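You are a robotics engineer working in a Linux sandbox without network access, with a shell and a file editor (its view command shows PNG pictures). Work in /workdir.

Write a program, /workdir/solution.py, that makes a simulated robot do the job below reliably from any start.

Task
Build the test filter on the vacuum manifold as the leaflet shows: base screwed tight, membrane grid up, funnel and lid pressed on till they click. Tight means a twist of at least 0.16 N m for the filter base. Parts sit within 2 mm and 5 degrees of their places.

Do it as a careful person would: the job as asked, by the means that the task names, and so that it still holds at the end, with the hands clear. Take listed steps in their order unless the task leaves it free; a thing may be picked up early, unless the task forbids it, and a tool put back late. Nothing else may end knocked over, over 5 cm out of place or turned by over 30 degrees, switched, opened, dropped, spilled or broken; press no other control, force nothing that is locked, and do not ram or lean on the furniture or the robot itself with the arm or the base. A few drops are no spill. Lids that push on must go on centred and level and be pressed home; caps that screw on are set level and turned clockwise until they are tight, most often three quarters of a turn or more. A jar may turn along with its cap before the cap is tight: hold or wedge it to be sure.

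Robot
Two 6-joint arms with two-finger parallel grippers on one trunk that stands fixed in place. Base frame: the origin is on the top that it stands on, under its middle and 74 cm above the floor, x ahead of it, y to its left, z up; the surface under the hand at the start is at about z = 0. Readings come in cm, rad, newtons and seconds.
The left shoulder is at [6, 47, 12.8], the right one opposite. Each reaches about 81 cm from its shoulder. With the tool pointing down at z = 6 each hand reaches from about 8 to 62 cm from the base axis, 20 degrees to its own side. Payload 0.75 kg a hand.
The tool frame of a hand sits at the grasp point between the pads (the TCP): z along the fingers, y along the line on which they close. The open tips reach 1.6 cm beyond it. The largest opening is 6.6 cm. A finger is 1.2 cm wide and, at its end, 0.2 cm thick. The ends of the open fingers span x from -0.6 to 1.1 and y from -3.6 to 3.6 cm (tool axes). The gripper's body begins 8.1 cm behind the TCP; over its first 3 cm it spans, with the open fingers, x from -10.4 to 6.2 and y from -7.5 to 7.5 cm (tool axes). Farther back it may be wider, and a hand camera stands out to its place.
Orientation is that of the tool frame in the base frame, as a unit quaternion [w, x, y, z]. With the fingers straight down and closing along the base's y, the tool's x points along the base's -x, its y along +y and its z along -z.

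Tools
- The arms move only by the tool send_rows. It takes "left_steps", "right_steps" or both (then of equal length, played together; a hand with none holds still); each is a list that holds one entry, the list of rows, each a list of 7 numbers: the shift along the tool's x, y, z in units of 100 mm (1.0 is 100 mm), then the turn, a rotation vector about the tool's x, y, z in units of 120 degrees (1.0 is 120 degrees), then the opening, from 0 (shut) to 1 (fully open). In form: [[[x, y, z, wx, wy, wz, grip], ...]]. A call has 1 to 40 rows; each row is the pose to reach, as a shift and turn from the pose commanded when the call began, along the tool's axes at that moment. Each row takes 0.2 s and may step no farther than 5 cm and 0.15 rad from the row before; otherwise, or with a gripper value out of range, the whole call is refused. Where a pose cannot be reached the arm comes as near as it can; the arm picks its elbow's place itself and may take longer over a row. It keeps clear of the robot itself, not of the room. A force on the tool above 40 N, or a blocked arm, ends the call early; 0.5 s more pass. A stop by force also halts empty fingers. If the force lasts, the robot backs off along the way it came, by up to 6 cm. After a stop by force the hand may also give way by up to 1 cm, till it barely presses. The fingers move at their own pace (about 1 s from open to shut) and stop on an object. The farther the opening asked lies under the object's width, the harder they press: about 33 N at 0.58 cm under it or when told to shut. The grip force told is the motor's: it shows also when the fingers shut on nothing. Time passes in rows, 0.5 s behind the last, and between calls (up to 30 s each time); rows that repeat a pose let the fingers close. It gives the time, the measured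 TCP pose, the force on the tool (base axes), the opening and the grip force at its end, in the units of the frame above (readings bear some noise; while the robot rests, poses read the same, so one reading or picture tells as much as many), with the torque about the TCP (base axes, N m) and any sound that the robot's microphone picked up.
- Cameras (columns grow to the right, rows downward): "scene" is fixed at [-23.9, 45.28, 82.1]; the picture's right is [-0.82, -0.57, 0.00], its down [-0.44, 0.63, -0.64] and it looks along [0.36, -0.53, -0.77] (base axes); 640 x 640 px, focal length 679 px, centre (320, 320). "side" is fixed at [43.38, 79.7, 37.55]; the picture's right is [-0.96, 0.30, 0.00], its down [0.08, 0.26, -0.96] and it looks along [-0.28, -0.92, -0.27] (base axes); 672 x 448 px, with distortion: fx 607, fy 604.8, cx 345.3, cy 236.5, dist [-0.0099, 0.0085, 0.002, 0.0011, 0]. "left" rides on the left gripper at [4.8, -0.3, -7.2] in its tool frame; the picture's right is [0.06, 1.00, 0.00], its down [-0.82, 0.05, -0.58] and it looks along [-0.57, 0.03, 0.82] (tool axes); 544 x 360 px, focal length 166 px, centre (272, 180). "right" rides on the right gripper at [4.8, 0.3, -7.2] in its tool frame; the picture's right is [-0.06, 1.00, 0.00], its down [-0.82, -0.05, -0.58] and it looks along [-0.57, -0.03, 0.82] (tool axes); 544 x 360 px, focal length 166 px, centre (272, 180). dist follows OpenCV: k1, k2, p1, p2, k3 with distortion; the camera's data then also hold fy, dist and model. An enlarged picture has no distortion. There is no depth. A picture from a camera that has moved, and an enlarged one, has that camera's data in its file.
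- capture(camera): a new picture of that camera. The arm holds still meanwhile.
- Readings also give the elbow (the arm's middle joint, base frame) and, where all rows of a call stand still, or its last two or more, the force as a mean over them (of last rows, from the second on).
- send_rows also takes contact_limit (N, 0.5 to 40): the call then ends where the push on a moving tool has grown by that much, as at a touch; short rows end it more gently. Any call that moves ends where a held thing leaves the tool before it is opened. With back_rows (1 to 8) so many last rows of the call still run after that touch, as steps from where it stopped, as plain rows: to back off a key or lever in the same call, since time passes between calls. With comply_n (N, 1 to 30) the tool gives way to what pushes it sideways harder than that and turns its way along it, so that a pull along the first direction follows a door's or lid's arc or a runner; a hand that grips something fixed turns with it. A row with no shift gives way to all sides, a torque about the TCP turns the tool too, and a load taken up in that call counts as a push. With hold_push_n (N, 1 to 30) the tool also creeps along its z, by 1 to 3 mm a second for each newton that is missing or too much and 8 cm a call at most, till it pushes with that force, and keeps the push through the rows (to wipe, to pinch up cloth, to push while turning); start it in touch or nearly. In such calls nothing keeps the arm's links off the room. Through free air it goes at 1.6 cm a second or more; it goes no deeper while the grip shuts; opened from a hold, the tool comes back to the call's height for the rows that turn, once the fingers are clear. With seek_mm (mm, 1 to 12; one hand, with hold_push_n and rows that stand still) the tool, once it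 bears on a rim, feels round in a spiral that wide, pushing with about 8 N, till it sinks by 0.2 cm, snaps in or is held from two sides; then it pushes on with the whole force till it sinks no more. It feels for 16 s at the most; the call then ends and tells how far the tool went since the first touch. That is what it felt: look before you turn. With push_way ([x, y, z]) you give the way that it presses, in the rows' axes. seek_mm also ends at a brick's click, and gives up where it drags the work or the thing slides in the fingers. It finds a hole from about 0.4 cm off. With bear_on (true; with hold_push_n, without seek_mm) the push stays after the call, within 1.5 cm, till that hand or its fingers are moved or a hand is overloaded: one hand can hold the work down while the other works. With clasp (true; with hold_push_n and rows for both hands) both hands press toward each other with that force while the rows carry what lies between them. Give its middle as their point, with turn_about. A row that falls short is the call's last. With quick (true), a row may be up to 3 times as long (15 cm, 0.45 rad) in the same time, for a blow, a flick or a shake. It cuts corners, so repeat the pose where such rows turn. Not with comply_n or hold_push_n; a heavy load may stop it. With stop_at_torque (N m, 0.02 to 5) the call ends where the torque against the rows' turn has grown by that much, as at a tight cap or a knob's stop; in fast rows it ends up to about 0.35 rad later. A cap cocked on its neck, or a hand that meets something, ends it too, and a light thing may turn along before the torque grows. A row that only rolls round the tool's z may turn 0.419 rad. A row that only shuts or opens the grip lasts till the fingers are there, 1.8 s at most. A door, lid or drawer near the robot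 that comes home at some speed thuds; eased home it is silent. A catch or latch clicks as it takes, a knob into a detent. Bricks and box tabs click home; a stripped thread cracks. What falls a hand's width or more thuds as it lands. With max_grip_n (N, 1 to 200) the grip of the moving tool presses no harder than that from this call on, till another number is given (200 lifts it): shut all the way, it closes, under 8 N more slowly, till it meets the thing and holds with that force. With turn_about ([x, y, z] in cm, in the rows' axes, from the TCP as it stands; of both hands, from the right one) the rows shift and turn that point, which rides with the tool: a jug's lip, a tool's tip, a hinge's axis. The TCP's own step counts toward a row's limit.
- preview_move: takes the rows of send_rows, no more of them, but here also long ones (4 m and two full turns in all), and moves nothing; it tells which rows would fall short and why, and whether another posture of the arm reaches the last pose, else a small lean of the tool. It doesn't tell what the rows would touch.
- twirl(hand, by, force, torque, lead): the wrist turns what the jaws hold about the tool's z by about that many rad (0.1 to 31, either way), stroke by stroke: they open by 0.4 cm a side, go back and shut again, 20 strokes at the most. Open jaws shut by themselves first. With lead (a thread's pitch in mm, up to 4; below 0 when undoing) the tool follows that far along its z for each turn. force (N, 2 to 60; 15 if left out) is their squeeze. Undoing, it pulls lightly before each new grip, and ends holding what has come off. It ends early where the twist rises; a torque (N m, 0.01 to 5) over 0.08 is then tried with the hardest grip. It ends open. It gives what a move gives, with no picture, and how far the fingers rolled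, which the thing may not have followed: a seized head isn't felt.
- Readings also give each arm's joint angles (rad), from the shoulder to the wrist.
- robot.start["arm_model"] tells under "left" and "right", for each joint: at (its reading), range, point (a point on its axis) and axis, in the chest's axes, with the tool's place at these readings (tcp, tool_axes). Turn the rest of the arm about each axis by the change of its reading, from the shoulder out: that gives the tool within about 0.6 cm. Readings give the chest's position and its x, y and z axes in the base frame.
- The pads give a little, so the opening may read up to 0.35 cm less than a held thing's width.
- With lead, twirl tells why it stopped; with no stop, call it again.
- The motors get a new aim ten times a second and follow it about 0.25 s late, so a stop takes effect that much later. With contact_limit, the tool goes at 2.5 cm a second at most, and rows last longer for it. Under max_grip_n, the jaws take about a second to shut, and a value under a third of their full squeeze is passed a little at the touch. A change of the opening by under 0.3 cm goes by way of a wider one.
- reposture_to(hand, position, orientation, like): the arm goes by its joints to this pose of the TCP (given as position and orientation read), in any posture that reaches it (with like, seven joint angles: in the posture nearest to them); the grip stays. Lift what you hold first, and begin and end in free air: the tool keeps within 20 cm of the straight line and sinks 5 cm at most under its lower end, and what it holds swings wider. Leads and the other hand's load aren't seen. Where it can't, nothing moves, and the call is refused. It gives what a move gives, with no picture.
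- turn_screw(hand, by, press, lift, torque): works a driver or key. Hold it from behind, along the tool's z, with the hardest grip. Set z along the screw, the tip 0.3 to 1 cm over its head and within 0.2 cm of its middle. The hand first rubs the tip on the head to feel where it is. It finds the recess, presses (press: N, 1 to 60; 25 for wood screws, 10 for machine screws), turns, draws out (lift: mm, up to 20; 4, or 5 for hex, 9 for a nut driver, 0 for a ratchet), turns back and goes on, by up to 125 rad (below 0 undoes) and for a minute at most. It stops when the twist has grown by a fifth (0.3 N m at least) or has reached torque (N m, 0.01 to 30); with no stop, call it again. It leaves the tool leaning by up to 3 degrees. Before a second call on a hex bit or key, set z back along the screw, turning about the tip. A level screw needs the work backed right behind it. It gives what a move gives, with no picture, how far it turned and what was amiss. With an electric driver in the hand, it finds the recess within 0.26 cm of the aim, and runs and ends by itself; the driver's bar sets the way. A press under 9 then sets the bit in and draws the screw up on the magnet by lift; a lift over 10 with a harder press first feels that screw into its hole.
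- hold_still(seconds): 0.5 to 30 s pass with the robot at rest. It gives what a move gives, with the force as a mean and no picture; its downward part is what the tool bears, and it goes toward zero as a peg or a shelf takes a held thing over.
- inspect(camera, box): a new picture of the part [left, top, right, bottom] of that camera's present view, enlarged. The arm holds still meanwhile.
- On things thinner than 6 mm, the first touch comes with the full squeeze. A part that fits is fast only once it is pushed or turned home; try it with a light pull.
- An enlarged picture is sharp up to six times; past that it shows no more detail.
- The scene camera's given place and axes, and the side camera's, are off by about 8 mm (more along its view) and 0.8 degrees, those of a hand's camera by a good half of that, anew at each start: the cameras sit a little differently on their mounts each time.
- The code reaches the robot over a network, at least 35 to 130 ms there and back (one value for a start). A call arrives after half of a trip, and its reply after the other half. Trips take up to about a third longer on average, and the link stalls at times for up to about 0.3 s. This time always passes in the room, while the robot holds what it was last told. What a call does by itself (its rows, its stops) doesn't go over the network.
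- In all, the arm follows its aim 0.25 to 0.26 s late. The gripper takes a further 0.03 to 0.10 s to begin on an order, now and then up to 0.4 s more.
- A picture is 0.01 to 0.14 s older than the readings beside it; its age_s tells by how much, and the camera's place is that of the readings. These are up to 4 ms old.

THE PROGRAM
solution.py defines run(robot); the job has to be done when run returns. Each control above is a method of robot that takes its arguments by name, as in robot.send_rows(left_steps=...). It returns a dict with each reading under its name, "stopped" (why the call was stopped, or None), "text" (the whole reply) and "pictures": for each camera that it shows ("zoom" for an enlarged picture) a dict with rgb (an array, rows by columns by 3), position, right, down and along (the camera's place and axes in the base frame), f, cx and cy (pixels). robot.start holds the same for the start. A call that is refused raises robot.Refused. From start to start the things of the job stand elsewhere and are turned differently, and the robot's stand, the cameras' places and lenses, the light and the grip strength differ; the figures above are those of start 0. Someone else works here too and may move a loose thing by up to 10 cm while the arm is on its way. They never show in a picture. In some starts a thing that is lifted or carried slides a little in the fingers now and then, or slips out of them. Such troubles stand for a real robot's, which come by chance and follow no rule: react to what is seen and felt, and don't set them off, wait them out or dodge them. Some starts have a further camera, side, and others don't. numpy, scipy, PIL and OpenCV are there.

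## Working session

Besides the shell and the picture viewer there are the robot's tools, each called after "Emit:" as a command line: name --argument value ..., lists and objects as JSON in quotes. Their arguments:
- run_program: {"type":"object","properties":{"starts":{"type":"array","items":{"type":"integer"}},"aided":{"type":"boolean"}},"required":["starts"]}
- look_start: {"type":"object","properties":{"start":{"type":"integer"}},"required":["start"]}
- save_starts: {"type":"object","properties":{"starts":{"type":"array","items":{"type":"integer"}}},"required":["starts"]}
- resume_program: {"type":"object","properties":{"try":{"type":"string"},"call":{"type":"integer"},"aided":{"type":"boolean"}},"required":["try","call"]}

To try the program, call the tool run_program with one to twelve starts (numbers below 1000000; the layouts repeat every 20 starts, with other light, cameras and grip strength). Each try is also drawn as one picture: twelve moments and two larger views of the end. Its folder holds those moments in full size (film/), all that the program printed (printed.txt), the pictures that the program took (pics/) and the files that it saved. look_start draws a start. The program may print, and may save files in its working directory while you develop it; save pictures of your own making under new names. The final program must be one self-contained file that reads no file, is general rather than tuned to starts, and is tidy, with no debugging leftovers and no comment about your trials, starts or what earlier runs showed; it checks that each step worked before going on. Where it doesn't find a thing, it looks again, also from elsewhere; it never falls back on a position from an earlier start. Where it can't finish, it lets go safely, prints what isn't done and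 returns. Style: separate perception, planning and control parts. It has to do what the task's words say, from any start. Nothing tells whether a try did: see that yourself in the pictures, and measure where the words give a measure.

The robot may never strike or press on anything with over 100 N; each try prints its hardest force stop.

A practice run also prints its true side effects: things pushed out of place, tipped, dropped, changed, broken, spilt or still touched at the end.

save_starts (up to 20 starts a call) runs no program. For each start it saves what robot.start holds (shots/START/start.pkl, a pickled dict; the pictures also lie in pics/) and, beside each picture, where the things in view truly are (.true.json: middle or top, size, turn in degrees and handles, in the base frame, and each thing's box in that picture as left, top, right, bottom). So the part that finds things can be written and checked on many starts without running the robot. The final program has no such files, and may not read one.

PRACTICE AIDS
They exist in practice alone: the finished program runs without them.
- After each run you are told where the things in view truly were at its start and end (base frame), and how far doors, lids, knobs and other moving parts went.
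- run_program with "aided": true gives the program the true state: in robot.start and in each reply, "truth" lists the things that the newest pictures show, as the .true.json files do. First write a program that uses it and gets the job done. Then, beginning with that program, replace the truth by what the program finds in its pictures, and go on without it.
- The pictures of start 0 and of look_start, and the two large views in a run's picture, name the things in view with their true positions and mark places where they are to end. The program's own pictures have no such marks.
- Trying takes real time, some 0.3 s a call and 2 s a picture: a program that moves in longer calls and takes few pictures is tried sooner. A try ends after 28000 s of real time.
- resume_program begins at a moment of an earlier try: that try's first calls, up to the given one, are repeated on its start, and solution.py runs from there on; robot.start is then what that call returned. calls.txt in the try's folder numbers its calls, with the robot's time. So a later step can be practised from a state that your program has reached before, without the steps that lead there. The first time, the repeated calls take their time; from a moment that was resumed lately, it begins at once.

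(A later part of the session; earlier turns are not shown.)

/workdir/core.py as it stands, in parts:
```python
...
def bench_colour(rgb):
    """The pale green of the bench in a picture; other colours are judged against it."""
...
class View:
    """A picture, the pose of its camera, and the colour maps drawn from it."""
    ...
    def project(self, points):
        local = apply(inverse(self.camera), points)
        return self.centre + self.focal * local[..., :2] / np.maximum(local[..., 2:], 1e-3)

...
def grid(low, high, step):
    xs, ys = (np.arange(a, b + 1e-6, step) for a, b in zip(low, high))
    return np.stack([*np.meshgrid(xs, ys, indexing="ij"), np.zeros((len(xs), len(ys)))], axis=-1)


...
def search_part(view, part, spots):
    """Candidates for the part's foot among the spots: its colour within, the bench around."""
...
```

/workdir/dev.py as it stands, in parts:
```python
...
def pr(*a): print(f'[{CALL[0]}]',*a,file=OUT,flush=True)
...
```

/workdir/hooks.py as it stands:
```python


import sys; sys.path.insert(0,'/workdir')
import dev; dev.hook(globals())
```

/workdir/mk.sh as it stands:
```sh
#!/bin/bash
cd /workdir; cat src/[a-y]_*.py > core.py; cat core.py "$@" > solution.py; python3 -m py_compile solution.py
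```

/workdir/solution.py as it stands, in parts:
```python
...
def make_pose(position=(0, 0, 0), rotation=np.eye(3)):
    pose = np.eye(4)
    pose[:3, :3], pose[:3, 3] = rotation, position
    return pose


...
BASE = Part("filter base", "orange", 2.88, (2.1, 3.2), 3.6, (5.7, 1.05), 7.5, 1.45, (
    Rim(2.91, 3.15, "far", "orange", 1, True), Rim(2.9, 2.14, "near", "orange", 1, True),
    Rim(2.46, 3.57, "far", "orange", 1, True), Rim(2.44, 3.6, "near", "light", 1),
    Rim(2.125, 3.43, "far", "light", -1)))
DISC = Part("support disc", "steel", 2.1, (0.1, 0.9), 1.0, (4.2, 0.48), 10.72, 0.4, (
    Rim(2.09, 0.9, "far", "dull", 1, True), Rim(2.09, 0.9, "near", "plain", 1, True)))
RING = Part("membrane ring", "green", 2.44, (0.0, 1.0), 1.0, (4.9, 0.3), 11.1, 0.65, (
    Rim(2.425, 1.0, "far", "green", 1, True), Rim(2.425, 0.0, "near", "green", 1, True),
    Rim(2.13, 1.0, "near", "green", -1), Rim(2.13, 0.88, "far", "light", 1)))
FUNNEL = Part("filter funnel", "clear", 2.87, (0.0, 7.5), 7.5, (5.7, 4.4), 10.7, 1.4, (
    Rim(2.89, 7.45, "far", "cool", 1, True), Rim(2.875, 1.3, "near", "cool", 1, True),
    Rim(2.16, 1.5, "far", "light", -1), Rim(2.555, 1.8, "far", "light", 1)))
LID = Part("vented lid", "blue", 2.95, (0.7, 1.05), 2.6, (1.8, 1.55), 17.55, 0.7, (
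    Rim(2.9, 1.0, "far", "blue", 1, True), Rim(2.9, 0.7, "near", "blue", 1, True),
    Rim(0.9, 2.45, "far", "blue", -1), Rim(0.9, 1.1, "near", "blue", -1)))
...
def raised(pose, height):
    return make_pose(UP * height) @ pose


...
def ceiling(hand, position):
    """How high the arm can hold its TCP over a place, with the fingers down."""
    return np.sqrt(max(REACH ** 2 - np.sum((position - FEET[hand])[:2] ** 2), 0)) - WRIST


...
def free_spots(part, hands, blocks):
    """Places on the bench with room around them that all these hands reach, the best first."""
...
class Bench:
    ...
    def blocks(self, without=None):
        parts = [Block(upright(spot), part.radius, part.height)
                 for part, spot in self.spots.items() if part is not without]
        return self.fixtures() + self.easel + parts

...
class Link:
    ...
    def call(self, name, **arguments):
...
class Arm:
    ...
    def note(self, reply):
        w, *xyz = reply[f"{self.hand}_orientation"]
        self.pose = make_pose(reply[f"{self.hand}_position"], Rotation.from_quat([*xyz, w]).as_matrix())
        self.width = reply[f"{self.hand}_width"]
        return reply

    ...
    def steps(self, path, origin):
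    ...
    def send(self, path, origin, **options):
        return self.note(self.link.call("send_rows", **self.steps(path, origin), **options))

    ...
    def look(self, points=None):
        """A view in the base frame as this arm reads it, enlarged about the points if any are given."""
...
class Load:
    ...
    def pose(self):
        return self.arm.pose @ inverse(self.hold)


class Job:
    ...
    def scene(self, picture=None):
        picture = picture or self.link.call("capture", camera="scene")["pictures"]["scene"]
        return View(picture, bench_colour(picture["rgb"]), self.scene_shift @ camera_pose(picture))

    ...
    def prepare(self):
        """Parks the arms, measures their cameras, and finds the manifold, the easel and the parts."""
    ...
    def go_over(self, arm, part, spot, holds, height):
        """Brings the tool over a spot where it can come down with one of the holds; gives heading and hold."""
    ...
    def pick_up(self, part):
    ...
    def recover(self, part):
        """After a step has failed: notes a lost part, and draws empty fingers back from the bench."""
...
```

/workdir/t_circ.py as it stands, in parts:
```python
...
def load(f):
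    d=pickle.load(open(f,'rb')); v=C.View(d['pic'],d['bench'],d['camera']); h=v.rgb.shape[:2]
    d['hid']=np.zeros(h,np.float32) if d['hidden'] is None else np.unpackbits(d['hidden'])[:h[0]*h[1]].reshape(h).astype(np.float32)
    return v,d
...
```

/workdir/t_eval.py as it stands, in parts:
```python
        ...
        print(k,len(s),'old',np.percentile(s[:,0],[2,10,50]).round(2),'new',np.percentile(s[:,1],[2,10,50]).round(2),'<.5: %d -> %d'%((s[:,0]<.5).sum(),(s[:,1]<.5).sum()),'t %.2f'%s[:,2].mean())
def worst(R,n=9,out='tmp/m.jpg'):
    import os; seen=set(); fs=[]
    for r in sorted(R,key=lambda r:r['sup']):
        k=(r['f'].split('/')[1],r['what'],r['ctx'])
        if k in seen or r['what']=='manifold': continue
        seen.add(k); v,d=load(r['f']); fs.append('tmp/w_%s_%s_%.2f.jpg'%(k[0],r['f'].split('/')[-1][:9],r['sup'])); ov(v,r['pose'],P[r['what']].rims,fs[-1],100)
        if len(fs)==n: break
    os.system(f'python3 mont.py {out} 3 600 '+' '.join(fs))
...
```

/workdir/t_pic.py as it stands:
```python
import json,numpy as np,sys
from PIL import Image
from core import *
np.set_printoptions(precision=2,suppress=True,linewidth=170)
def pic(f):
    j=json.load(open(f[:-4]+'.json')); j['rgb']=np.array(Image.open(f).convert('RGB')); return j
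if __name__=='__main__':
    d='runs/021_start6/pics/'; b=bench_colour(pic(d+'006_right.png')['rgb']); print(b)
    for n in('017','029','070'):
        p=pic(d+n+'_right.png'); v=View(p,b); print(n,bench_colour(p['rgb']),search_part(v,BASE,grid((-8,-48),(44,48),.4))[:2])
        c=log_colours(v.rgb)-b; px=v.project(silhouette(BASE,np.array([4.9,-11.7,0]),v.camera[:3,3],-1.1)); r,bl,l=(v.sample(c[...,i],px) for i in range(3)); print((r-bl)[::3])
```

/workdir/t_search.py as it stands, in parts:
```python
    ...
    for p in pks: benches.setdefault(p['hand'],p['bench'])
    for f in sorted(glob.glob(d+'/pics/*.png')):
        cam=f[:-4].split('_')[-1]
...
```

```bash
cd /workdir && for s in 37 38 26 24 22 20; do echo "--- $s"; awk '/===== vented/{p=1} p' runs/022_start$s/log.txt | grep -aE -B1 "heard.*pop" | grep -av '^--' | sed -E "s/CALL +//; s/'hold_push_n': //; s/ +\. / /" | cut -c1-130; done | head -70
```

```text
--- 37
[464]    settle 6 err mm [ 0.3 -0.1 -0.4] deg 0.4
[465] ['heard: snap, pop'] [11.47, 5.25, 22.31] [-0.2, 1.7, 0.9] [0.21, 0.03, -0.01] 0.04
[517]    settle 7 err mm [ 0.5 -0.2 -0.6] deg 0.2
[518] {4}  ['heard: pop'] [11.47, 5.1, 22.15] [-0.3, 7.0, -0.8] [-0.24, 0.01, -0.01] 0.02
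[588] {4}   [11.45, 5.13, 22.17] [2.3, -8.4, 9.5] [0.11, -0.05, -0.01] 0.0
[589] {7}  ['heard: pop'] [11.44, 5.13, 22.16] [0.3, -4.9, 9.2] [0.16, -0.08, 0.02] 0.0
[657] {'max_grip_n': 1}   [11.22, 5.08, 21.3] [0.3, -3.0, 2.4] [-0.01, -0.07, -0.01] 1.77
[658] ['heard: pop'] [11.18, 5.23, 21.46] [-0.5, 6.5, -5.9] [-0.25, 0.02, 0.0] 1.78
--- 38
[591] {7}  ['heard: snap'] [18.34, -5.58, 20.38] [2.3, 5.4, 12.0] [-0.2, 0.13, 0.03] 4.0
[592] ['heard: pop'] [18.28, -5.74, 20.39] [-2.9, -7.8, -4.2] [0.22, 0.0, -0.02] 3.98
[652] r 1 [18.2, -5.53, 21.86] [-0.5, 1.2, 17.2] [0.34, -0.02, -0.06] 0.02
[653] ['heard: pop'] [18.18, -5.66, 21.89] [-2.0, -6.0, 7.3] [0.33, -0.13, -0.03] 0.02
[714] {20}   [18.36, -5.64, 21.83] [2.2, 8.4, 28.6] [-0.21, 0.11, -0.02] 0.02
[715] ['heard: pop'] [18.36, -5.68, 21.84] [-1.0, -4.1, 13.5] [0.36, -0.01, -0.04] 0.02
[781]    settle 10 err mm [ 0.  -0.3  0.8] deg 0.3
[782] {'max_grip_n': 1}  ['heard: pop'] [18.22, -5.59, 20.91] [0.6, 2.6, 5.2] [-0.2, 0.01, 0.0] 1.74
--- 26
[737] {4}   [18.7, -5.27, 21.78] [-1.6, -10.0, -4.2] [0.29, -0.04, 0.05] 0.0
[738] {7}  ['heard: pop'] [18.69, -5.27, 21.76] [-2.4, -7.8, 1.6] [0.26, 0.06, 0.02] 0.0
[805] {20}   [18.71, -5.24, 21.74] [2.7, 8.4, 26.9] [-0.22, 0.35, 0.03] 0.0
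[806] ['heard: pop'] [18.71, -5.28, 21.74] [-0.7, -3.6, 10.9] [0.37, 0.11, 0.03] 0.0
[865]    settle 7 err mm [ 0.4 -0.3  1.1] deg 0.5
[866] {'max_grip_n': 1}  ['heard: pop'] [18.72, -5.27, 20.69] [1.9, 5.4, 2.1] [-0.09, -0.04, 0.0] 1.73
--- 24
[601] {20}   [18.46, 5.29, 21.47] [2.8, -7.0, 26.3] [0.22, 0.28, 0.01] 0.01
[602] ['heard: pop'] [18.47, 5.32, 21.48] [-0.8, 5.7, 10.0] [-0.36, 0.07, -0.04] 0.01
[668]    settle 11 err mm [-0.1  0.2  1.1] deg 0.2
[669] {4}  ['heard: pop'] [18.61, 5.06, 21.48] [-1.3, 5.2, 1.9] [-0.22, -0.1, 0.02] 0.0
[737]    settle 9 err mm [ 0.6 -0.3 -0.6] deg 0.4
[738] {'max_grip_n': 1}  ['heard: pop'] [18.6, 5.11, 20.25] [-0.5, 2.8, 0.8] [-0.07, -0.06, -0.04] 1.75
--- 22
[703]    settle 5 err mm [ 0.5  0.1 -1.3] deg 0.2
[704] ['heard: snap, pop'] [12.23, 4.69, 22.11] [0.3, 4.1, -0.6] [0.08, 0.04, 0.0] 0.04
[759] {20}   [12.15, 4.78, 21.75] [1.0, -7.7, 27.8] [0.32, 0.32, -0.03] 0.02
[760] ['heard: pop'] [12.15, 4.82, 21.75] [0.1, 5.0, 9.0] [-0.34, 0.14, 0.01] 0.02
[822] {20}   [12.22, 4.79, 21.77] [1.1, -7.4, 27.2] [0.32, 0.27, -0.02] 0.0
[823] ['heard: pop'] [12.22, 4.83, 21.76] [0.3, 3.8, 11.6] [-0.41, 0.16, -0.01] 0.0
[883]    settle 8 err mm [ 0.5  0.2 -0.8] deg 0.3
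[884] {'max_grip_n': 1}  ['heard: pop'] [12.12, 4.67, 20.59] [0.8, -4.8, 0.2] [0.05, 0.1, 0.01] 1.76
--- 20
[552] r 1 [17.75, -4.51, 21.93] [-1.7, -7.0, 4.5] [0.3, 0.01, -0.02] 0.0
[553] ['heard: pop'] [17.74, -4.54, 21.93] [-1.5, -7.2, 1.1] [0.19, -0.02, -0.02] 0.0
[639]    settle 10 err mm [ 0.6 -0.1  0.8] deg 0.3
[640] {'max_grip_n': 1}  ['heard: pop'] [17.65, -4.52, 20.92] [0.1, 3.4, 6.1] [-0.22, 0.13, -0.03] 1.74
```

```bash
cd /workdir && for s in 35 31 39 37; do echo "--- $s"; awk '/===== vented/{p=1} p' runs/022_start$s/log.txt | awk '{L[NR]=$0} END{for(i=1;i<=NR;i++) if(L[i]~/EXP fix/){ for(j=i;j>0&&L[j]!~/hold_push_n.: 7/;j--); for(k=j-3;k<=j+2;k++) if(L[k]!~/settle/) print L[k]; print L[i]; if(++n==(S==37?1:4)) exit}}' S=$s | sed -E "s/CALL +//; s/'hold_push_n': //; s/ +\. [lr] [0-9]/ /" | cut -c1-120; done
```

```text
--- 35
[652]  [17.01, -3.75, 17.18] [0.6, 1.2, 4.8] [-0.18, 0.07, -0.01] 6.63
[653] ['heard: snap'] [16.97, -4.0, 17.01] [-0.9, -8.7, 4.4] [0.13, 0.15, 0.04] 5.61
[654] {7}   [16.97, -4.02, 17.0] [-0.8, -9.4, 10.5] [-0.42, 0.11, 0.04] 5.61
[655]  [16.94, -3.69, 16.71] [0.6, 0.4, 4.2] [-0.23, -0.01, 0.02] 6.57
[656]  [16.89, -3.84, 16.72] [-1.4, -3.5, -1.1] [0.18, -0.11, -0.01] 6.57
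[673] EXP fix ['snap', 'pop'] [10.9, 17.7]
[777]  [17.07, -3.79, 20.3] [-1.3, 0.5, 26.8] [-0.81, 0.12, 0.02] 6.61
[778]  [17.11, -4.66, 20.36] [-3.2, -12.1, 35.3] [-1.38, 0.32, 0.09] 3.69
[779] {7}   [17.18, -4.55, 20.42] [-2.3, -14.7, 16.3] [-1.03, 0.31, 0.07] 3.7
[780]  [17.15, -3.95, 20.29] [-2.3, -5.3, 8.8] [0.09, -0.03, -0.03] 6.57
[781]  [17.15, -3.98, 20.32] [-3.4, -8.1, 3.9] [0.39, -0.1, -0.09] 6.57
[800] EXP fix [] [10.9, 17.7]
--- 31
[616]  [17.0, 3.93, 17.38] [-1.0, 1.0, 0.9] [0.22, 0.02, 0.04] 6.63
[617] ['heard: snap'] [17.06, 4.12, 17.32] [-1.4, 4.8, 4.8] [0.18, -0.12, -0.02] 5.68
[618] {7}   [17.06, 4.13, 17.31] [-0.8, 3.2, 8.6] [0.54, 0.02, -0.04] 5.68
[619]  [17.1, 3.97, 17.25] [-0.2, 3.4, 1.0] [0.23, 0.0, -0.02] 6.58
[620]  [17.07, 4.0, 17.44] [-2.8, 9.6, -3.9] [-0.2, -0.1, -0.01] 6.58
[636] EXP fix ['snap'] [10.7, 17.7]
[681]  [16.98, 3.87, 17.23] [2.1, -4.4, 3.3] [0.24, 0.14, -0.02] 6.63
[682] ['heard: snap'] [17.0, 4.11, 17.17] [0.2, 2.0, 4.3] [-0.02, -0.16, 0.06] 5.69
[683] {7}   [17.0, 4.13, 17.15] [-0.3, 1.0, 11.9] [0.73, 0.08, -0.03] 5.69
[684]  [17.05, 3.91, 17.14] [0.8, -0.1, 3.4] [0.21, 0.02, -0.02] 6.61
[685]  [17.01, 4.06, 17.09] [-3.0, 7.4, -3.3] [-0.2, -0.11, 0.03] 6.61
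[701] EXP fix ['snap', 'pop'] [10.7, 17.7]
[774]  [16.97, 3.82, 20.38] [0.8, -5.6, 30.2] [1.31, -0.04, 0.0] 6.6
[775]  [17.01, 4.24, 20.42] [-2.2, 10.7, 21.5] [0.55, 0.14, -0.06] 1.62
[776] {7}   [17.03, 4.17, 20.45] [-1.6, 13.3, 11.8] [0.16, -0.11, -0.05] 1.67
[777]  [16.85, 3.92, 20.44] [-3.3, 7.5, 13.5] [0.51, -0.08, 0.02] 6.6
[778]  [16.85, 3.93, 20.4] [-2.4, 8.0, 8.9] [0.35, -0.08, -0.01] 6.6
[795] EXP fix [] [10.9, 17.7]
[911]  [16.91, 3.88, 20.41] [0.1, -7.6, 32.6] [1.41, 0.0, 0.1] 6.57
[912] STOP stopped in row 1 (left hand): the force on the tool passed its limit at 45 N (the readings are from after the
[913] {7}   [16.99, 4.53, 20.57] [1.1, -8.0, 10.7] [0.25, 0.05, 0.01] 1.64
[914]  [16.98, 4.6, 20.43] [-0.3, -2.1, 6.9] [-0.33, -0.07, 0.03] 6.57
[915]  [16.97, 4.86, 20.52] [-2.4, 8.0, -3.4] [-0.22, -0.06, 0.05] 6.57
[929] EXP fix [] [10.9, 17.7]
--- 39
[769]  [11.77, -3.97, 17.22] [0.5, 1.7, 4.7] [-0.28, -0.06, -0.03] 6.59
[770] ['heard: snap'] [11.78, -4.06, 17.16] [-1.7, -3.1, 8.4] [0.08, -0.05, 0.02] 5.61
[771] {7}   [11.79, -4.07, 17.16] [-1.0, -3.3, 8.7] [-0.11, -0.05, -0.02] 5.61
[772]  [11.79, -3.98, 17.07] [0.1, -0.6, 4.3] [-0.31, -0.01, 0.01] 6.6
[773]  [11.8, -4.06, 17.16] [-1.9, -10.8, -3.4] [0.26, -0.12, 0.01] 6.6
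[789] EXP fix ['snap'] [10.7, 17.5]
[839]  [11.86, -3.87, 17.06] [-0.7, -8.3, -5.1] [0.23, 0.03, 0.04] 6.58
[840] ['heard: snap'] [11.87, -4.03, 17.06] [-2.4, -9.5, -0.3] [0.63, -0.15, 0.01] 5.6
[841] {7}   [11.86, -4.07, 17.06] [-2.1, -6.6, 4.8] [-0.49, 0.1, 0.0] 5.6
[842]  [11.89, -3.77, 17.05] [-0.8, 1.0, 2.6] [-0.29, 0.01, -0.02] 6.62
[843]  [11.9, -3.88, 17.07] [-0.7, -7.0, -4.9] [0.28, -0.05, -0.02] 6.62
[859] EXP fix ['snap', 'pop', 'pop'] [10.7, 17.7]
--- 37
[487]  [11.01, 4.94, 17.58] [1.7, -9.6, 2.2] [0.18, 0.06, 0.03] 6.61
[488] ['heard: snap'] [11.06, 5.04, 17.48] [1.3, -6.7, 4.9] [0.08, -0.03, -0.01] 5.61
[489] {7}   [11.06, 5.08, 17.44] [1.2, -5.2, 7.0] [0.46, 0.0, -0.02] 5.61
[490]  [11.04, 5.06, 17.43] [0.0, -3.4, 3.5] [0.16, -0.02, 0.01] 6.61
[491]  [11.0, 5.22, 17.44] [-0.9, 6.6, -5.1] [-0.2, -0.08, 0.03] 6.61
[507] EXP fix ['snap'] [10.7, 17.5]
```

```bash
cd /workdir
F='/settle|      \.|PLACED|stroke|CALL|recover/{next}'; awk "/===== support/{p=1} $F p" runs/022_start21/log.txt | head -24 | cut -c1-150; echo; awk "/===== support/{p=1} /settle|PLACED|recover/{next} p" runs/022_start33/log.txt | head -36 | tail -26| cut -c1-150; echo; awk "/===== vented/{p=1} $F p" runs/022_start36/log.txt | head -11 | cut -c1-150;  echo; awk "/===== support/{p=1} $F p" runs/022_start26/log.txt | grep -av 'seen {}' | head -24 | cut -c1-150
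```

```text
[136] ===== support disc T[32.0, 16.6] z0.0 tilt0 yaw-159.0
[137] seen {'lid': [0.8, 23.6], 'ring': [7.2, -34.0], 'funnel': [20.8, 16.4]}
[140] over right [ -8.1 -12.7   0. ] yaw 187 lean 0 2 calls
[141] seen {'disc': [-8.8, -14.0]}
[142]    f026_disc_pick_up sup 0.07 n 5 pos [ -8.84 -13.98   0.  ] d [ 0.01 -0.03  0.  ] tilt [-0. -0.] T[32.0, 16.6] z0.0 tilt0 yaw-159.0
[142] grasp
[144]    f027_disc_aim sup 0.05 n 4 pos [ -8.92 -13.97   0.02] d [-0.08  0.    0.02] tilt [-0. -0.] T[32.0, 16.6] z0.0 tilt0 yaw-159.0
[144] !!! grasp it is not seen clearly
[155] seen {'disc': [-8.8, -25.2]}
[155] ===== support disc T[32.0, 16.6] z0.0 tilt0 yaw-159.0
[156] seen {'lid': [0.8, 23.6], 'ring': [7.2, -34.0], 'funnel': [20.4, 16.4]}
[159] over right [ -8.79 -25.23   0.  ] yaw 124 lean 0 2 calls
[160] seen {'disc': [-8.8, -26.7]}
[161]    f028_disc_pick_up sup 0.07 n 5 pos [ -8.82 -26.72   0.  ] d [-0.04  0.02  0.  ] tilt [ 0. -0.] T[32.0, 16.6] z0.0 tilt0 yaw-159.0
[161] grasp
[163]    f029_disc_aim sup 0.05 n 4 pos [ -8.96 -26.73   0.  ] d [-0.14 -0.01  0.  ] tilt [ 0. -0.] T[32.0, 16.6] z0.0 tilt0 yaw-159.0
[163] !!! grasp it is not seen clearly
[173] seen {'disc': [-8.8, -27.2]}
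[173] ===== support disc T[32.0, 16.6] z0.0 tilt0 yaw-159.0
[174] seen {'lid': [0.8, 23.6], 'ring': [7.2, -34.0], 'funnel': [20.8, 16.4]}
[177] over right [ -8.83 -27.19   0.  ] yaw 127 lean 0 2 calls
[178] seen {'disc': [-8.8, -27.2]}
[179]    f030_disc_pick_up sup 0.05 n 4 pos [ -8.87 -27.17   0.  ] d [-0.04  0.02  0.  ] tilt [ 0. -0.] T[32.0, 16.6] z0.0 tilt0 yaw-159.0
[179] grasp

[139]       . l 1 [8.17, 6.69, 4.14] [0.2, -1.8, 3.8] [0.29, 0.03, -0.01] 6.59
[140]       . l 1 [8.17, 6.74, 3.85] [0.9, -1.7, 3.6] [0.29, 0.05, -0.02] 6.59
[141]       . l 1 [8.24, 6.81, 3.21] [0.8, -1.1, 2.7] [0.27, 0.04, 0.02] 6.59
[142]    f026_disc_aim sup 0.91 n 67 pos [ 8.26  6.89 -0.29] d [-0.03 -0.04  0.01] tilt [ 2.4 -1.3] T[7.8, 7.1] z0.0 tilt0 yaw143.0
[143]       . l 1 [8.22, 6.74, 2.95] [0.4, -0.9, 3.9] [0.29, 0.08, 0.04] 6.59
[144] CALL    ["left hand out of reach, approached as far as the arm can: row 1 (row 1: the arm would meet the robot's body; short by 0."] [8.2, 6.77,
[145] CALL    ["left hand out of reach, approached as far as the arm can: row 1 (row 1: the arm would meet the robot's body; short by 0."] [8.2, 6.77,
[146] CALL    ["left hand out of reach, approached as far as the arm can: row 1 (row 1: the arm would meet the robot's body; short by 0."] [8.19, 6.79
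[147] CALL    ["left hand out of reach, approached as far as the arm can: row 1 (row 1: the arm would meet the robot's body; short by 0."] [8.19, 6.8,
[148] CALL    ["left hand out of reach, approached as far as the arm can: row 1 (row 1: the arm would meet the robot's body; short by 0."] [8.18, 6.81
[149]    f027_disc_aim sup 0.89 n 66 pos [ 8.27  6.93 -0.29] d [ 0.01  0.04 -0.  ] tilt [ 2.4 -1.5] T[7.8, 7.1] z0.0 tilt0 yaw143.0
[150]       . l 3 [8.2, 6.84, 2.79] [0.5, 0.1, 3.3] [0.17, 0.07, 0.0] 0.0
[150] !!! grasp the fingers have missed it
[151]       . l 3 [8.18, 6.82, 2.74] [1.6, -1.1, 2.2] [0.16, 0.07, 0.0] 6.55
[152]       . l 1 [8.16, 6.93, 2.75] [0.5, 2.0, -1.5] [-0.3, 0.03, 0.01] 6.55
[153]       . l 1 [8.15, 7.17, 2.84] [0.3, 5.6, -3.3] [-0.29, 0.04, 0.0] 6.55
[154]       . l 1 [8.09, 6.96, 3.11] [0.0, -1.0, -2.2] [0.07, -0.03, -0.01] 6.55
[155]       . l 1 [8.13, 6.94, 3.21] [-0.1, -3.7, -4.3] [0.18, 0.09, 0.06] 6.55
[156]       . l 1 [8.09, 6.91, 3.45] [-0.9, -0.4, -5.9] [-0.27, -0.05, -0.05] 6.55
[157]       . l 1 [8.25, 6.88, 4.02] [0.7, -0.4, -7.0] [-0.3, 0.01, -0.01] 6.55
[158]       . l 1 [8.25, 6.78, 4.57] [-0.2, -4.3, -4.5] [0.06, -0.03, 0.0] 6.55
[159]       . l 1 [8.25, 6.78, 5.06] [0.8, -1.6, -5.2] [-0.29, -0.05, -0.01] 6.55
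[160]       . l 1 [8.23, 6.82, 5.54] [0.6, -1.0, -7.0] [-0.29, -0.03, -0.03] 6.55
[161]       . l 1 [8.22, 6.86, 8.47] [-0.2, -0.3, -5.4] [-0.24, -0.06, -0.02] 6.55
[162] seen {'disc': [8.3, 6.8]}
[162] ===== support disc T[7.8, 7.1] z0.0 tilt0 yaw143.0

[426] ===== vented lid T[11.2, 9.9] z0.0 tilt0 yaw48.0
[427] seen {'lid': [10.4, 11.6]}
[432] over left [10.4 11.6  0. ] yaw -98 lean 0 4 calls
[433] seen {'lid': [10.4, 7.8]}
[433] !!! install it has been moved
[444] seen {'lid': [10.5, 7.7]}
[444] ===== vented lid T[11.2, 9.9] z0.0 tilt0 yaw48.0
[445] seen {'lid': [10.4, 11.6]}
[450] over right [10.54  7.72  0.  ] yaw -20 lean 0 4 calls
[451] seen {'lid': [11.0, 10.7]}
[451] !!! install it has been moved

[132] ===== support disc T[7.4, 10.0] z0.0 tilt0 yaw-177.0
[133] seen {'ring': [12.4, -20.8], 'funnel': [16.4, 18.4]}
[136] over right [16.   3.6  0. ] yaw -56 lean 10 2 calls
[137] !!! install it is not to be had where it was seen
[147] ===== support disc T[7.4, 10.0] z0.0 tilt0 yaw-177.0
[148] seen {'lid': [36.4, 12.4], 'ring': [12.4, -20.8], 'funnel': [16.4, 18.4]}
[151] seen {'lid': [36.4, 12.4], 'funnel': [16.0, 18.4], 'disc': [31.6, 1.6]}
[154] over right [31.6  1.6  0. ] yaw 62 lean 0 2 calls
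[155] seen {'lid': [36.9, 9.3]}
[155] !!! install it is not to be had where it was seen
[165] seen {'lid': [36.9, 9.3], 'disc': [36.6, 0.1]}
[165] ===== support disc T[7.4, 10.0] z0.0 tilt0 yaw-177.0
[166] seen {'lid': [36.4, 12.4], 'ring': [12.4, -20.8], 'funnel': [16.0, 18.0]}
[169] over right [36.61  0.09  0.  ] yaw 57 lean 0 2 calls
[170] seen {'lid': [36.9, 9.3]}
[170] !!! install it is not to be had where it was seen
[182] seen {'lid': [37.1, 9.4]}
[182] ===== support disc T[7.4, 10.0] z0.0 tilt0 yaw-177.0
[183] seen {'lid': [36.4, 12.4], 'ring': [12.4, -20.8], 'funnel': [16.4, 18.4], 'disc': [17.6, -32.8]}
[186] over right [ 17.6 -32.8   0. ] yaw 51 lean 0 2 calls
[187] seen {'ring': [12.6, -23.3]}
[187] !!! install it is not to be had where it was seen
[197] seen {'ring': [12.8, -23.5]}
[197] ===== support disc T[7.4, 10.0] z0.0 tilt0 yaw-177.0
```

```bash
cd /workdir && cat > exp6.py <<'E'
import sys; sys.path.insert(0,"/workdir")
def _exp():
    import dev,pickle
    def build(job):
        job.prepare(); rng=np.random.default_rng(int(abs(dev.TRUTH['lid']['yaw'])))
        for part in (LID,RING,DISC,BASE,FUNNEL):
            for rep in range(3):
                try:
                    job.pick_up(part); arm=job.load.arm
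                    spot=free_spots(part,{arm.hand},job.bench.blocks())[0]
                    job.go_over(arm,part,spot,[job.load.hold],4)
                    h=min(rng.uniform(14,24),ceiling(arm.hand,spot))-arm.pose[2,3]; p=arm.pose; d=rng.normal(size=2); d=np.r_[d/np.linalg.norm(d),0]
                    if rep%2==0: path=[raised(p,z) for z in np.arange(2,h,2)]; k=len(path)-2
                    else:
                        path=[make_pose(-d*4*z/h)@raised(p,z) for z in np.linspace(1,h,10)]; path+=[make_pose(d*2*i)@path[-1] for i in(1,2,3,4)]; k=len(path)-4
                    st=arm.steps(path,p)
                    for r in st[arm.hand+'_steps'][0][k:]: r[6]=1.0
                    arm.opening=1.0; arm.note(job.link.call('send_rows',**st)); job.load=None; job.bench.loose.append(part)
                    arm.send([arm.pose]*8,arm.pose); v=arm.look(); job.scene(); t=dev.TRUTH[part.name.split()[-1]]
                    dev.pr('EXP',part.name,rep,'h %.0f'%arm.pose[2,3],'from',spot[:2],'to',t['centre'],'tilt',t['tilt'])
                    job.bench.spots[part]=np.r_[t['centre'][:2],0]
                    if t['tilt']>10:
                        dev.pr(t); job.bench.loose.remove(part); break
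                except Trouble as e: dev.pr('EXP trouble',part.name,e); job.recover(part)
    Job.build=build
_exp()
E
./mk.sh exp6.py hooks.py && cd /tmp/sm && python3 -c "import runpy; d=runpy.run_path('/workdir/solution.py'); print('ok', 'run' in d)"
```

```text
ok True
```

Emit:
run_program --starts '[0,3,7,9,12,8]' --aided true

```text
start 0: the program ran to its end; ended at 407 s after 434 calls; force stops 0; side effects: none; picture: runs/023_start0/film.png
truly, at the start (base frame, cm): support disc middle [31.2, 22.0, 0.5], turned 89.0 degrees; membrane ring middle [16.1, -36.8, 0.5], turned -167.0 degrees; filter base middle [28.6, -19.3, 1.8], turned 140.0 degrees; filter funnel middle [28.5, 1.0, 3.8], turned 145.0 degrees; vented lid middle [10.1, 32.0, 1.3], turned 159.0 degrees; leaflet middle [51.2, -4.2, 13.3], turned -89.0 degrees
truly, at the end (base frame, cm): support disc middle [12.0, 13.2, 0.5], turned 33.0 degrees; membrane ring middle [18.7, -28.2, 0.5], turned -147.0 degrees; filter base middle [39.0, -25.5, 1.8], turned 6.0 degrees; filter funnel middle [32.4, -6.5, 2.9], turned -163.0 degrees; vented lid middle [8.6, -20.3, 1.3], turned 123.0 degrees
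Not done: filter base, support disc, membrane ring, filter funnel, vented lid.

start 3: the program ran to its end; ended at 397 s after 459 calls; force stops 0; side effects: test funnel was dropped, not set down; picture: runs/023_start3/film.png
truly, at the start (base frame, cm): support disc middle [30.8, 11.8, 0.5], turned 0.0 degrees; membrane ring middle [12.6, -25.7, 0.5], turned 63.0 degrees; filter base middle [29.6, -10.3, 1.8], turned -116.0 degrees; filter funnel middle [9.5, 32.3, 3.8], turned 40.0 degrees; vented lid middle [0.6, 20.4, 1.3], turned -17.0 degrees; leaflet middle [48.9, -1.4, 13.3], turned -89.0 degrees
truly, at the end (base frame, cm): support disc middle [30.1, 10.2, 0.5], turned 85.0 degrees; membrane ring middle [10.9, -11.9, 0.5], turned 83.0 degrees; filter base middle [19.4, -7.6, 2.0], turned -122.0 degrees; filter funnel middle [3.1, 14.7, 3.8], turned -178.0 degrees; vented lid middle [27.1, 22.2, 1.3], turned 85.0 degrees
Not done: filter base, support disc, membrane ring, filter funnel, vented lid.

start 7: the program ran to its end; ended at 360 s after 416 calls; force stops 0; side effects: test funnel on the floor; test funnel was dropped, not set down; picture: runs/023_start7/film.png
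truly, at the start (base frame, cm): support disc middle [15.5, -33.2, 0.5], turned 70.0 degrees; membrane ring middle [30.1, 22.3, 0.5], turned 76.0 degrees; filter base middle [20.6, 4.8, 1.8], turned 36.0 degrees; filter funnel middle [28.2, -21.6, 3.8], turned -65.0 degrees; vented lid middle [30.2, -8.8, 1.3], turned 12.0 degrees
truly, at the end (base frame, cm): support disc middle [13.4, -15.6, 0.5], turned 68.0 degrees; membrane ring middle [30.4, -4.6, 1.8], turned 45.0 degrees; filter base middle [16.9, -13.3, 2.5], turned -7.0 degrees; filter funnel middle [71.0, -12.2, -71.1], turned -93.0 degrees; vented lid middle [28.8, -5.2, 1.3], turned -4.0 degrees
Not done: filter base, support disc, membrane ring, filter funnel, vented lid.

start 9: the program ran to its end; ended at 464 s after 559 calls; force stops 0; side effects: none; picture: runs/023_start9/film.png
truly, at the start (base frame, cm): support disc middle [9.4, -5.5, 0.5], turned -36.0 degrees; membrane ring middle [10.2, -17.2, 0.5], turned 62.0 degrees; filter base middle [2.4, -29.6, 1.8], turned -68.0 degrees; filter funnel middle [16.0, 29.9, 3.8], turned 58.0 degrees; vented lid middle [9.9, 5.3, 1.3], turned -101.0 degrees; leaflet middle [42.8, -15.9, 13.3], turned -90.0 degrees
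truly, at the end (base frame, cm): support disc middle [14.6, -27.6, 0.5], turned -136.0 degrees; membrane ring middle [7.7, -18.5, 0.5], turned 123.0 degrees; filter base middle [10.8, -4.4, 2.5], turned -93.0 degrees; filter funnel middle [9.2, 31.7, 2.9], turned 106.0 degrees; vented lid middle [25.4, -22.7, 1.3], turned 161.0 degrees; leaflet middle [42.8, -15.9, 13.3], turned -90.0 degrees
Not done: filter base, support disc, membrane ring, filter funnel, vented lid.

start 12: the program ran to its end; ended at 327 s after 371 calls; force stops 0; side effects: test base on the floor; picture: runs/023_start12/film.png
truly, at the start (base frame, cm): support disc middle [31.0, 9.1, 0.5], turned 149.0 degrees; membrane ring middle [25.3, 23.0, 0.5], turned -76.0 degrees; filter base middle [22.5, 13.5, 1.8], turned 134.0 degrees; filter funnel middle [16.4, -8.6, 3.8], turned 64.0 degrees; vented lid middle [14.3, -21.5, 1.3], turned -28.0 degrees
truly, at the end (base frame, cm): support disc middle [19.4, 26.5, 0.5], turned 143.0 degrees; membrane ring middle [32.3, 20.7, 0.5], turned -60.0 degrees; filter base middle [118.8, 0.8, -71.5], turned 168.0 degrees; filter funnel middle [27.8, -8.7, 2.9], turned 90.0 degrees; vented lid middle [27.0, -0.7, 1.3], turned -34.0 degrees
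Not done: filter base, support disc, membrane ring, filter funnel, vented lid.

start 8: the program ran to its end; ended at 371 s after 437 calls; force stops 0; side effects: none; picture: runs/023_start8/film.png
truly, at the start (base frame, cm): support disc middle [7.1, -10.0, 0.5], turned 51.0 degrees; membrane ring middle [18.5, -21.1, 0.5], turned 75.0 degrees; filter base middle [29.5, -31.5, 1.8], turned -149.0 degrees; filter funnel middle [21.9, 22.3, 3.8], turned 18.0 degrees; vented lid middle [9.5, 14.9, 1.3], turned -28.0 degrees; leaflet middle [39.1, 2.0, 13.3], turned -88.0 degrees
truly, at the end (base frame, cm): support disc middle [7.8, -10.7, 0.5], turned 83.0 degrees; membrane ring middle [16.2, -29.4, 0.5], turned -20.0 degrees; filter base middle [27.9, -26.9, 2.5], turned -116.0 degrees; filter funnel middle [9.9, 7.5, 2.9], turned -48.0 degrees; vented lid middle [7.5, -20.8, 1.3], turned -85.0 degrees
Not done: filter base, support disc, membrane ring, filter funnel, vented lid.
```

```bash
cd /workdir; for s in 0 3 7 9 12 8; do echo "-- $s"; grep -a "EXP" runs/023_start$s/log.txt | sed -E 's/.*EXP (vented|membrane|support|filter) //; s/from \[ *([-0-9.]+) +([-0-9.]+) *\] to \[([-0-9.]+), ([-0-9.]+), ([-0-9.]+)\]/\1 \2 \3 \4 \5/' | awk '/trouble/{printf "%s | ",$0;next}{printf "%s%s h%s d%.0f t%s | ",substr($1,1,1),$2,$4,sqrt(($5-$7)^2+($6-$8)^2),$11} END{print ""}'; done; grep -ah "'tilt'" runs/023_start9/log.txt | cut -c1-500
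```

```text
-- 0
l0 h21 d1 t0 | l1 h17 d5 t0 | l2 h21 d1 t0 | r0 h16 d1 t0 | r1 h15 d4 t0 | r2 h18 d3 t0 | d0 h20 d1 t0 | d1 h22 d4 t0 | d2 h20 d2 t0 | b0 h21 d16 t180 | f0 h14 d7 t90 | 
-- 3
l0 h21 d5 t0 | l1 h18 d3 t0 | l2 h19 d0 t0 | r0 h15 d0 t0 | r1 h25 d5 t0 | r2 h18 d0 t0 | d0 h14 d1 t0 | d1 h20 d5 t0 | d2 h20 d0 t0 | b0 h17 d9 t176 | f0 h22 d1 t0 | f1 h21 d12 t180 | 
-- 7
l0 h15 d0 t0 | l1 h16 d6 t0 | [126] EXP trouble vented lid the robot has refused a call (the rows must be a list of 1 to 40 entries) | r0 h11 d2 t34 | [165] EXP trouble support disc it is not to be had where it was seen | d1 h14 d5 t0 | d2 h18 d0 t0 | [278] EXP trouble filter base it is not seen clearly | b1 h16 d21 t63 | f0 h22 d1 t0 | f1 h15 d44 t90 | 
-- 9
l0 h21 d3 t0 | l1 h21 d3 t0 | l2 h21 d1 t0 | r0 h16 d1 t0 | r1 h18 d3 t0 | r2 h18 d1 t0 | d0 h18 d1 t0 | d1 h18 d5 t0 | d2 h22 d1 t0 | b0 h10 d5 t65 | f0 h14 d21 t90 | 
-- 12
l0 h20 d0 t0 | [60] EXP trouble vented lid it is not seen clearly | l2 h12 d1 t0 | r0 h22 d1 t0 | r1 h22 d1 t0 | r2 h20 d0 t0 | d0 h14 d0 t0 | d1 h20 d7 t0 | d2 h16 d1 t0 | b0 h13 d101 t65 | f0 h14 d6 t90 | 
-- 8
l0 h21 d3 t0 | l1 h15 d4 t0 | l2 h22 d1 t0 | [161] EXP trouble membrane ring it is not seen clearly | r1 h22 d6 t0 | r2 h20 d1 t0 | d0 h16 d2 t0 | d1 h22 d5 t0 | d2 h16 d0 t0 | b0 h13 d2 t65 | f0 h14 d7 t90 | 
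[519] {'name': 'filter base', 'centre': [13.1, 5.5, 2.5], 'size': [5.8, 5.8, 3.6], 'yaw': 12.0, 'tilt': 65, 'foot_top_z': [-1.8, 6.8]}
[557] {'name': 'filter funnel', 'centre': [9.6, 30.2, 2.9], 'size': [5.8, 5.8, 7.5], 'yaw': 106.0, 'tilt': 90, 'foot_top_z': [-1.1, 6.9]}
```

```bash
cd /workdir && cat > t_fall.py <<'E'
import glob,re,ast,json,numpy as np,cv2,pickle
from t_pic import *
cases=[]
for d in sorted(glob.glob('runs/023_*')):
    L=open(d+'/log.txt',errors='ignore').read().split('\n')
    # hand picture directly followed by scene picture, last ones before each fallen entry
    fs=sorted(glob.glob(d+'/pics/*.png')); zoom=[f for f in fs if 'zoom' in f]; nf=0
    for l in L:
        m=re.search(r' f(\d\d\d)_',l)
        if m: nf=int(m.group(1))
        if "'tilt'" in l:
            t=ast.literal_eval(l[l.index('{'):]); i=fs.index(zoom[nf-1]); cases.append((t,fs[i+1],fs[i+2]))
pickle.dump(cases,open('tmp/fallen.pk','wb'))
cells=[]
for t,h,s in cases:
    if t['centre'][2]<0: continue
    for f in(h,s):
        p=pic(f); v=View(p,bench_colour(p['rgb'])); c=np.array(t['centre']); u=v.project(c); r=7*v.focal/np.linalg.norm(c-v.camera[:3,3])
        M=np.array([[100/r,0,100-100/r*u[0]],[0,100/r,100-100/r*u[1]]]); im=cv2.warpAffine(p['rgb'][:,:,::-1].copy(),M,(200,200),flags=cv2.INTER_CUBIC)
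        cv2.putText(im,f"{f[14:].replace('/pics/',' ')[:-4]} t{t['tilt']}",(2,12),0,.42,(0,0,255),1); cells.append(im)
while len(cells)%6: cells.append(0*im)
cv2.imwrite('tmp/m.png',np.vstack([np.hstack(cells[i:i+6]) for i in range(0,len(cells),6)]))
E
./mk.sh; python3 t_fall.py
```

```text
(no output)
```

View /workdir/tmp/m.png

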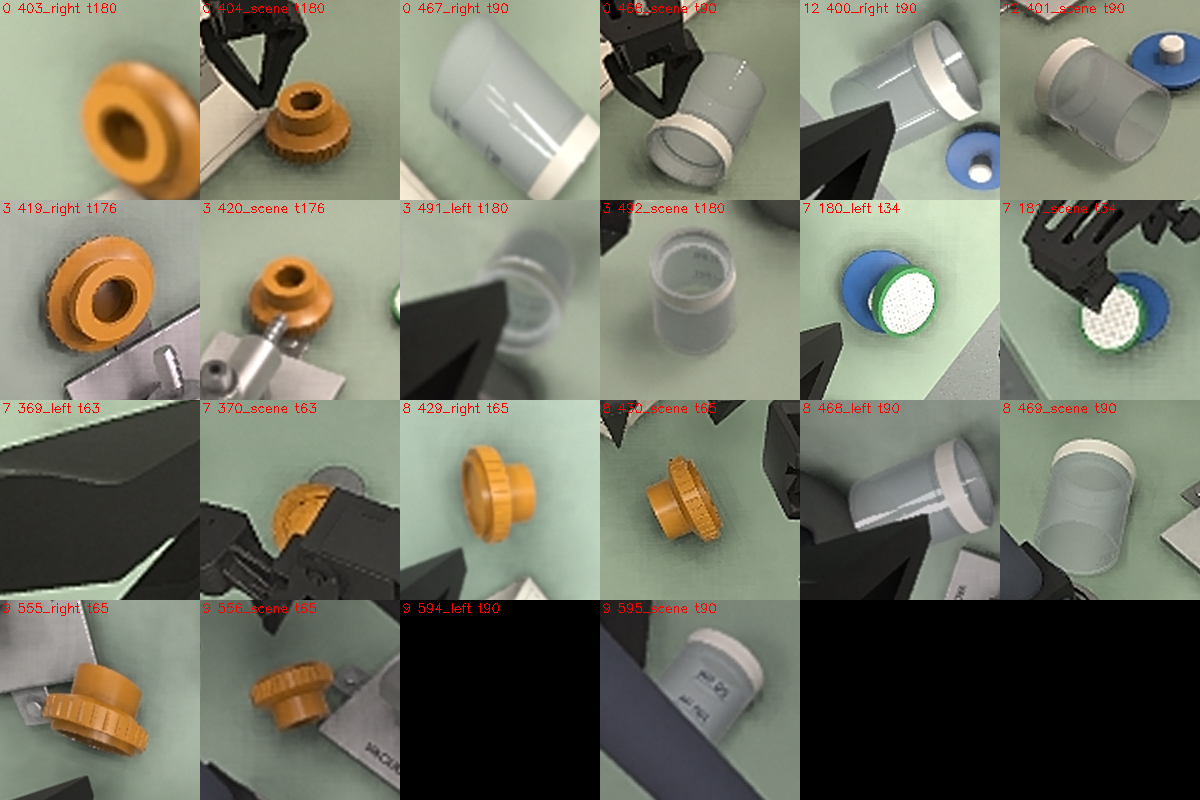

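```bash
cd /workdir && grep -a " over " runs/022_start26/log.txt | head -14 | cut -c1-90; python3 - <<'E'
import glob,pickle
last=None
for f in sorted(glob.glob('runs/022_start26/f*.pk')):
    k=pickle.load(open(f,'rb')); t=k['truth'].get('leaflet')
    if t and t['centre']!=last: print(f[-30:],k['call'],t); last=t['centre']
E
python3 - <<'E'
import cv2,glob
from t_pic import *
cells=[]
for s,shift in(('21',0),('26',0)):
    fs=sorted(glob.glob(f'runs/022_start{s}/pics/*_scene.png'))
    for f in (fs[0],fs[1],fs[4]):
        p=pic(f); v=View(p,bench_colour(p['rgb'])); im=p['rgb'][:,:,::-1].copy()
        for sc,sp in search_part(v,DISC,grid((-8,-48),(44,48),.4)):
            u=v.project(sp).astype(int); cv2.circle(im,tuple(u),20,(0,0,255),1); cv2.putText(im,'%.2f'%sc,tuple(u+(20,0)),0,.6,(0,0,255),2)
        cells.append(cv2.resize(im,(480,480),interpolation=cv2.INTER_AREA))
cv2.imwrite('tmp/m.jpg',np.vstack([np.hstack(cells[:3]),np.hstack(cells[3:])]))
E
```

```text
[15] over right [12.85 -8.18  0.  ] yaw -10 lean 0 2 calls
[136] over right [16.   3.6  0. ] yaw -56 lean 10 2 calls
[154] over right [31.6  1.6  0. ] yaw 62 lean 0 2 calls
[169] over right [36.61  0.09  0.  ] yaw 57 lean 0 2 calls
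[186] over right [ 17.6 -32.8   0. ] yaw 51 lean 0 2 calls
[204] over right [ 11.6 -11.2   0. ] yaw 6 lean 10 2 calls
[229] over left [ 2. 38.  0.] None 4 calls
[233] over right [12.8 -8.4  0. ] None 2 calls
[256] over right [ 11.6 -23.2   0. ] yaw 77 lean 0 2 calls
[274] over left [15.6 17.6  0. ] yaw -102 lean 0 4 calls
[292] over right [6.87 9.34 0.  ] yaw 89 lean 0 4 calls
[366] over right [ 12.27 -23.2    0.  ] yaw 105 lean 0 2 calls
[439] over left [14.87 16.09  0.  ] yaw -74 lean 0 4 calls
[466] over left [32.  0.  0.] yaw -61 lean 1 2 calls
rt26/f001_calibrate_prepare.pk 3 {'name': 'leaflet', 'centre': [43.6, -18.9, 13.3], 'size': [42.0, 19.3, 26.5], 'yaw': -91.0, 'tilt': 0, 'foot_top_z': [0.0, 26.5]}
2_start26/f025_disc_pick_up.pk 294 {'name': 'leaflet', 'centre': [44.4, -18.9, 13.3], 'size': [42.0, 19.3, 26.5], 'yaw': -92.0, 'tilt': 0, 'foot_top_z': [0.0, 26.5]}
```

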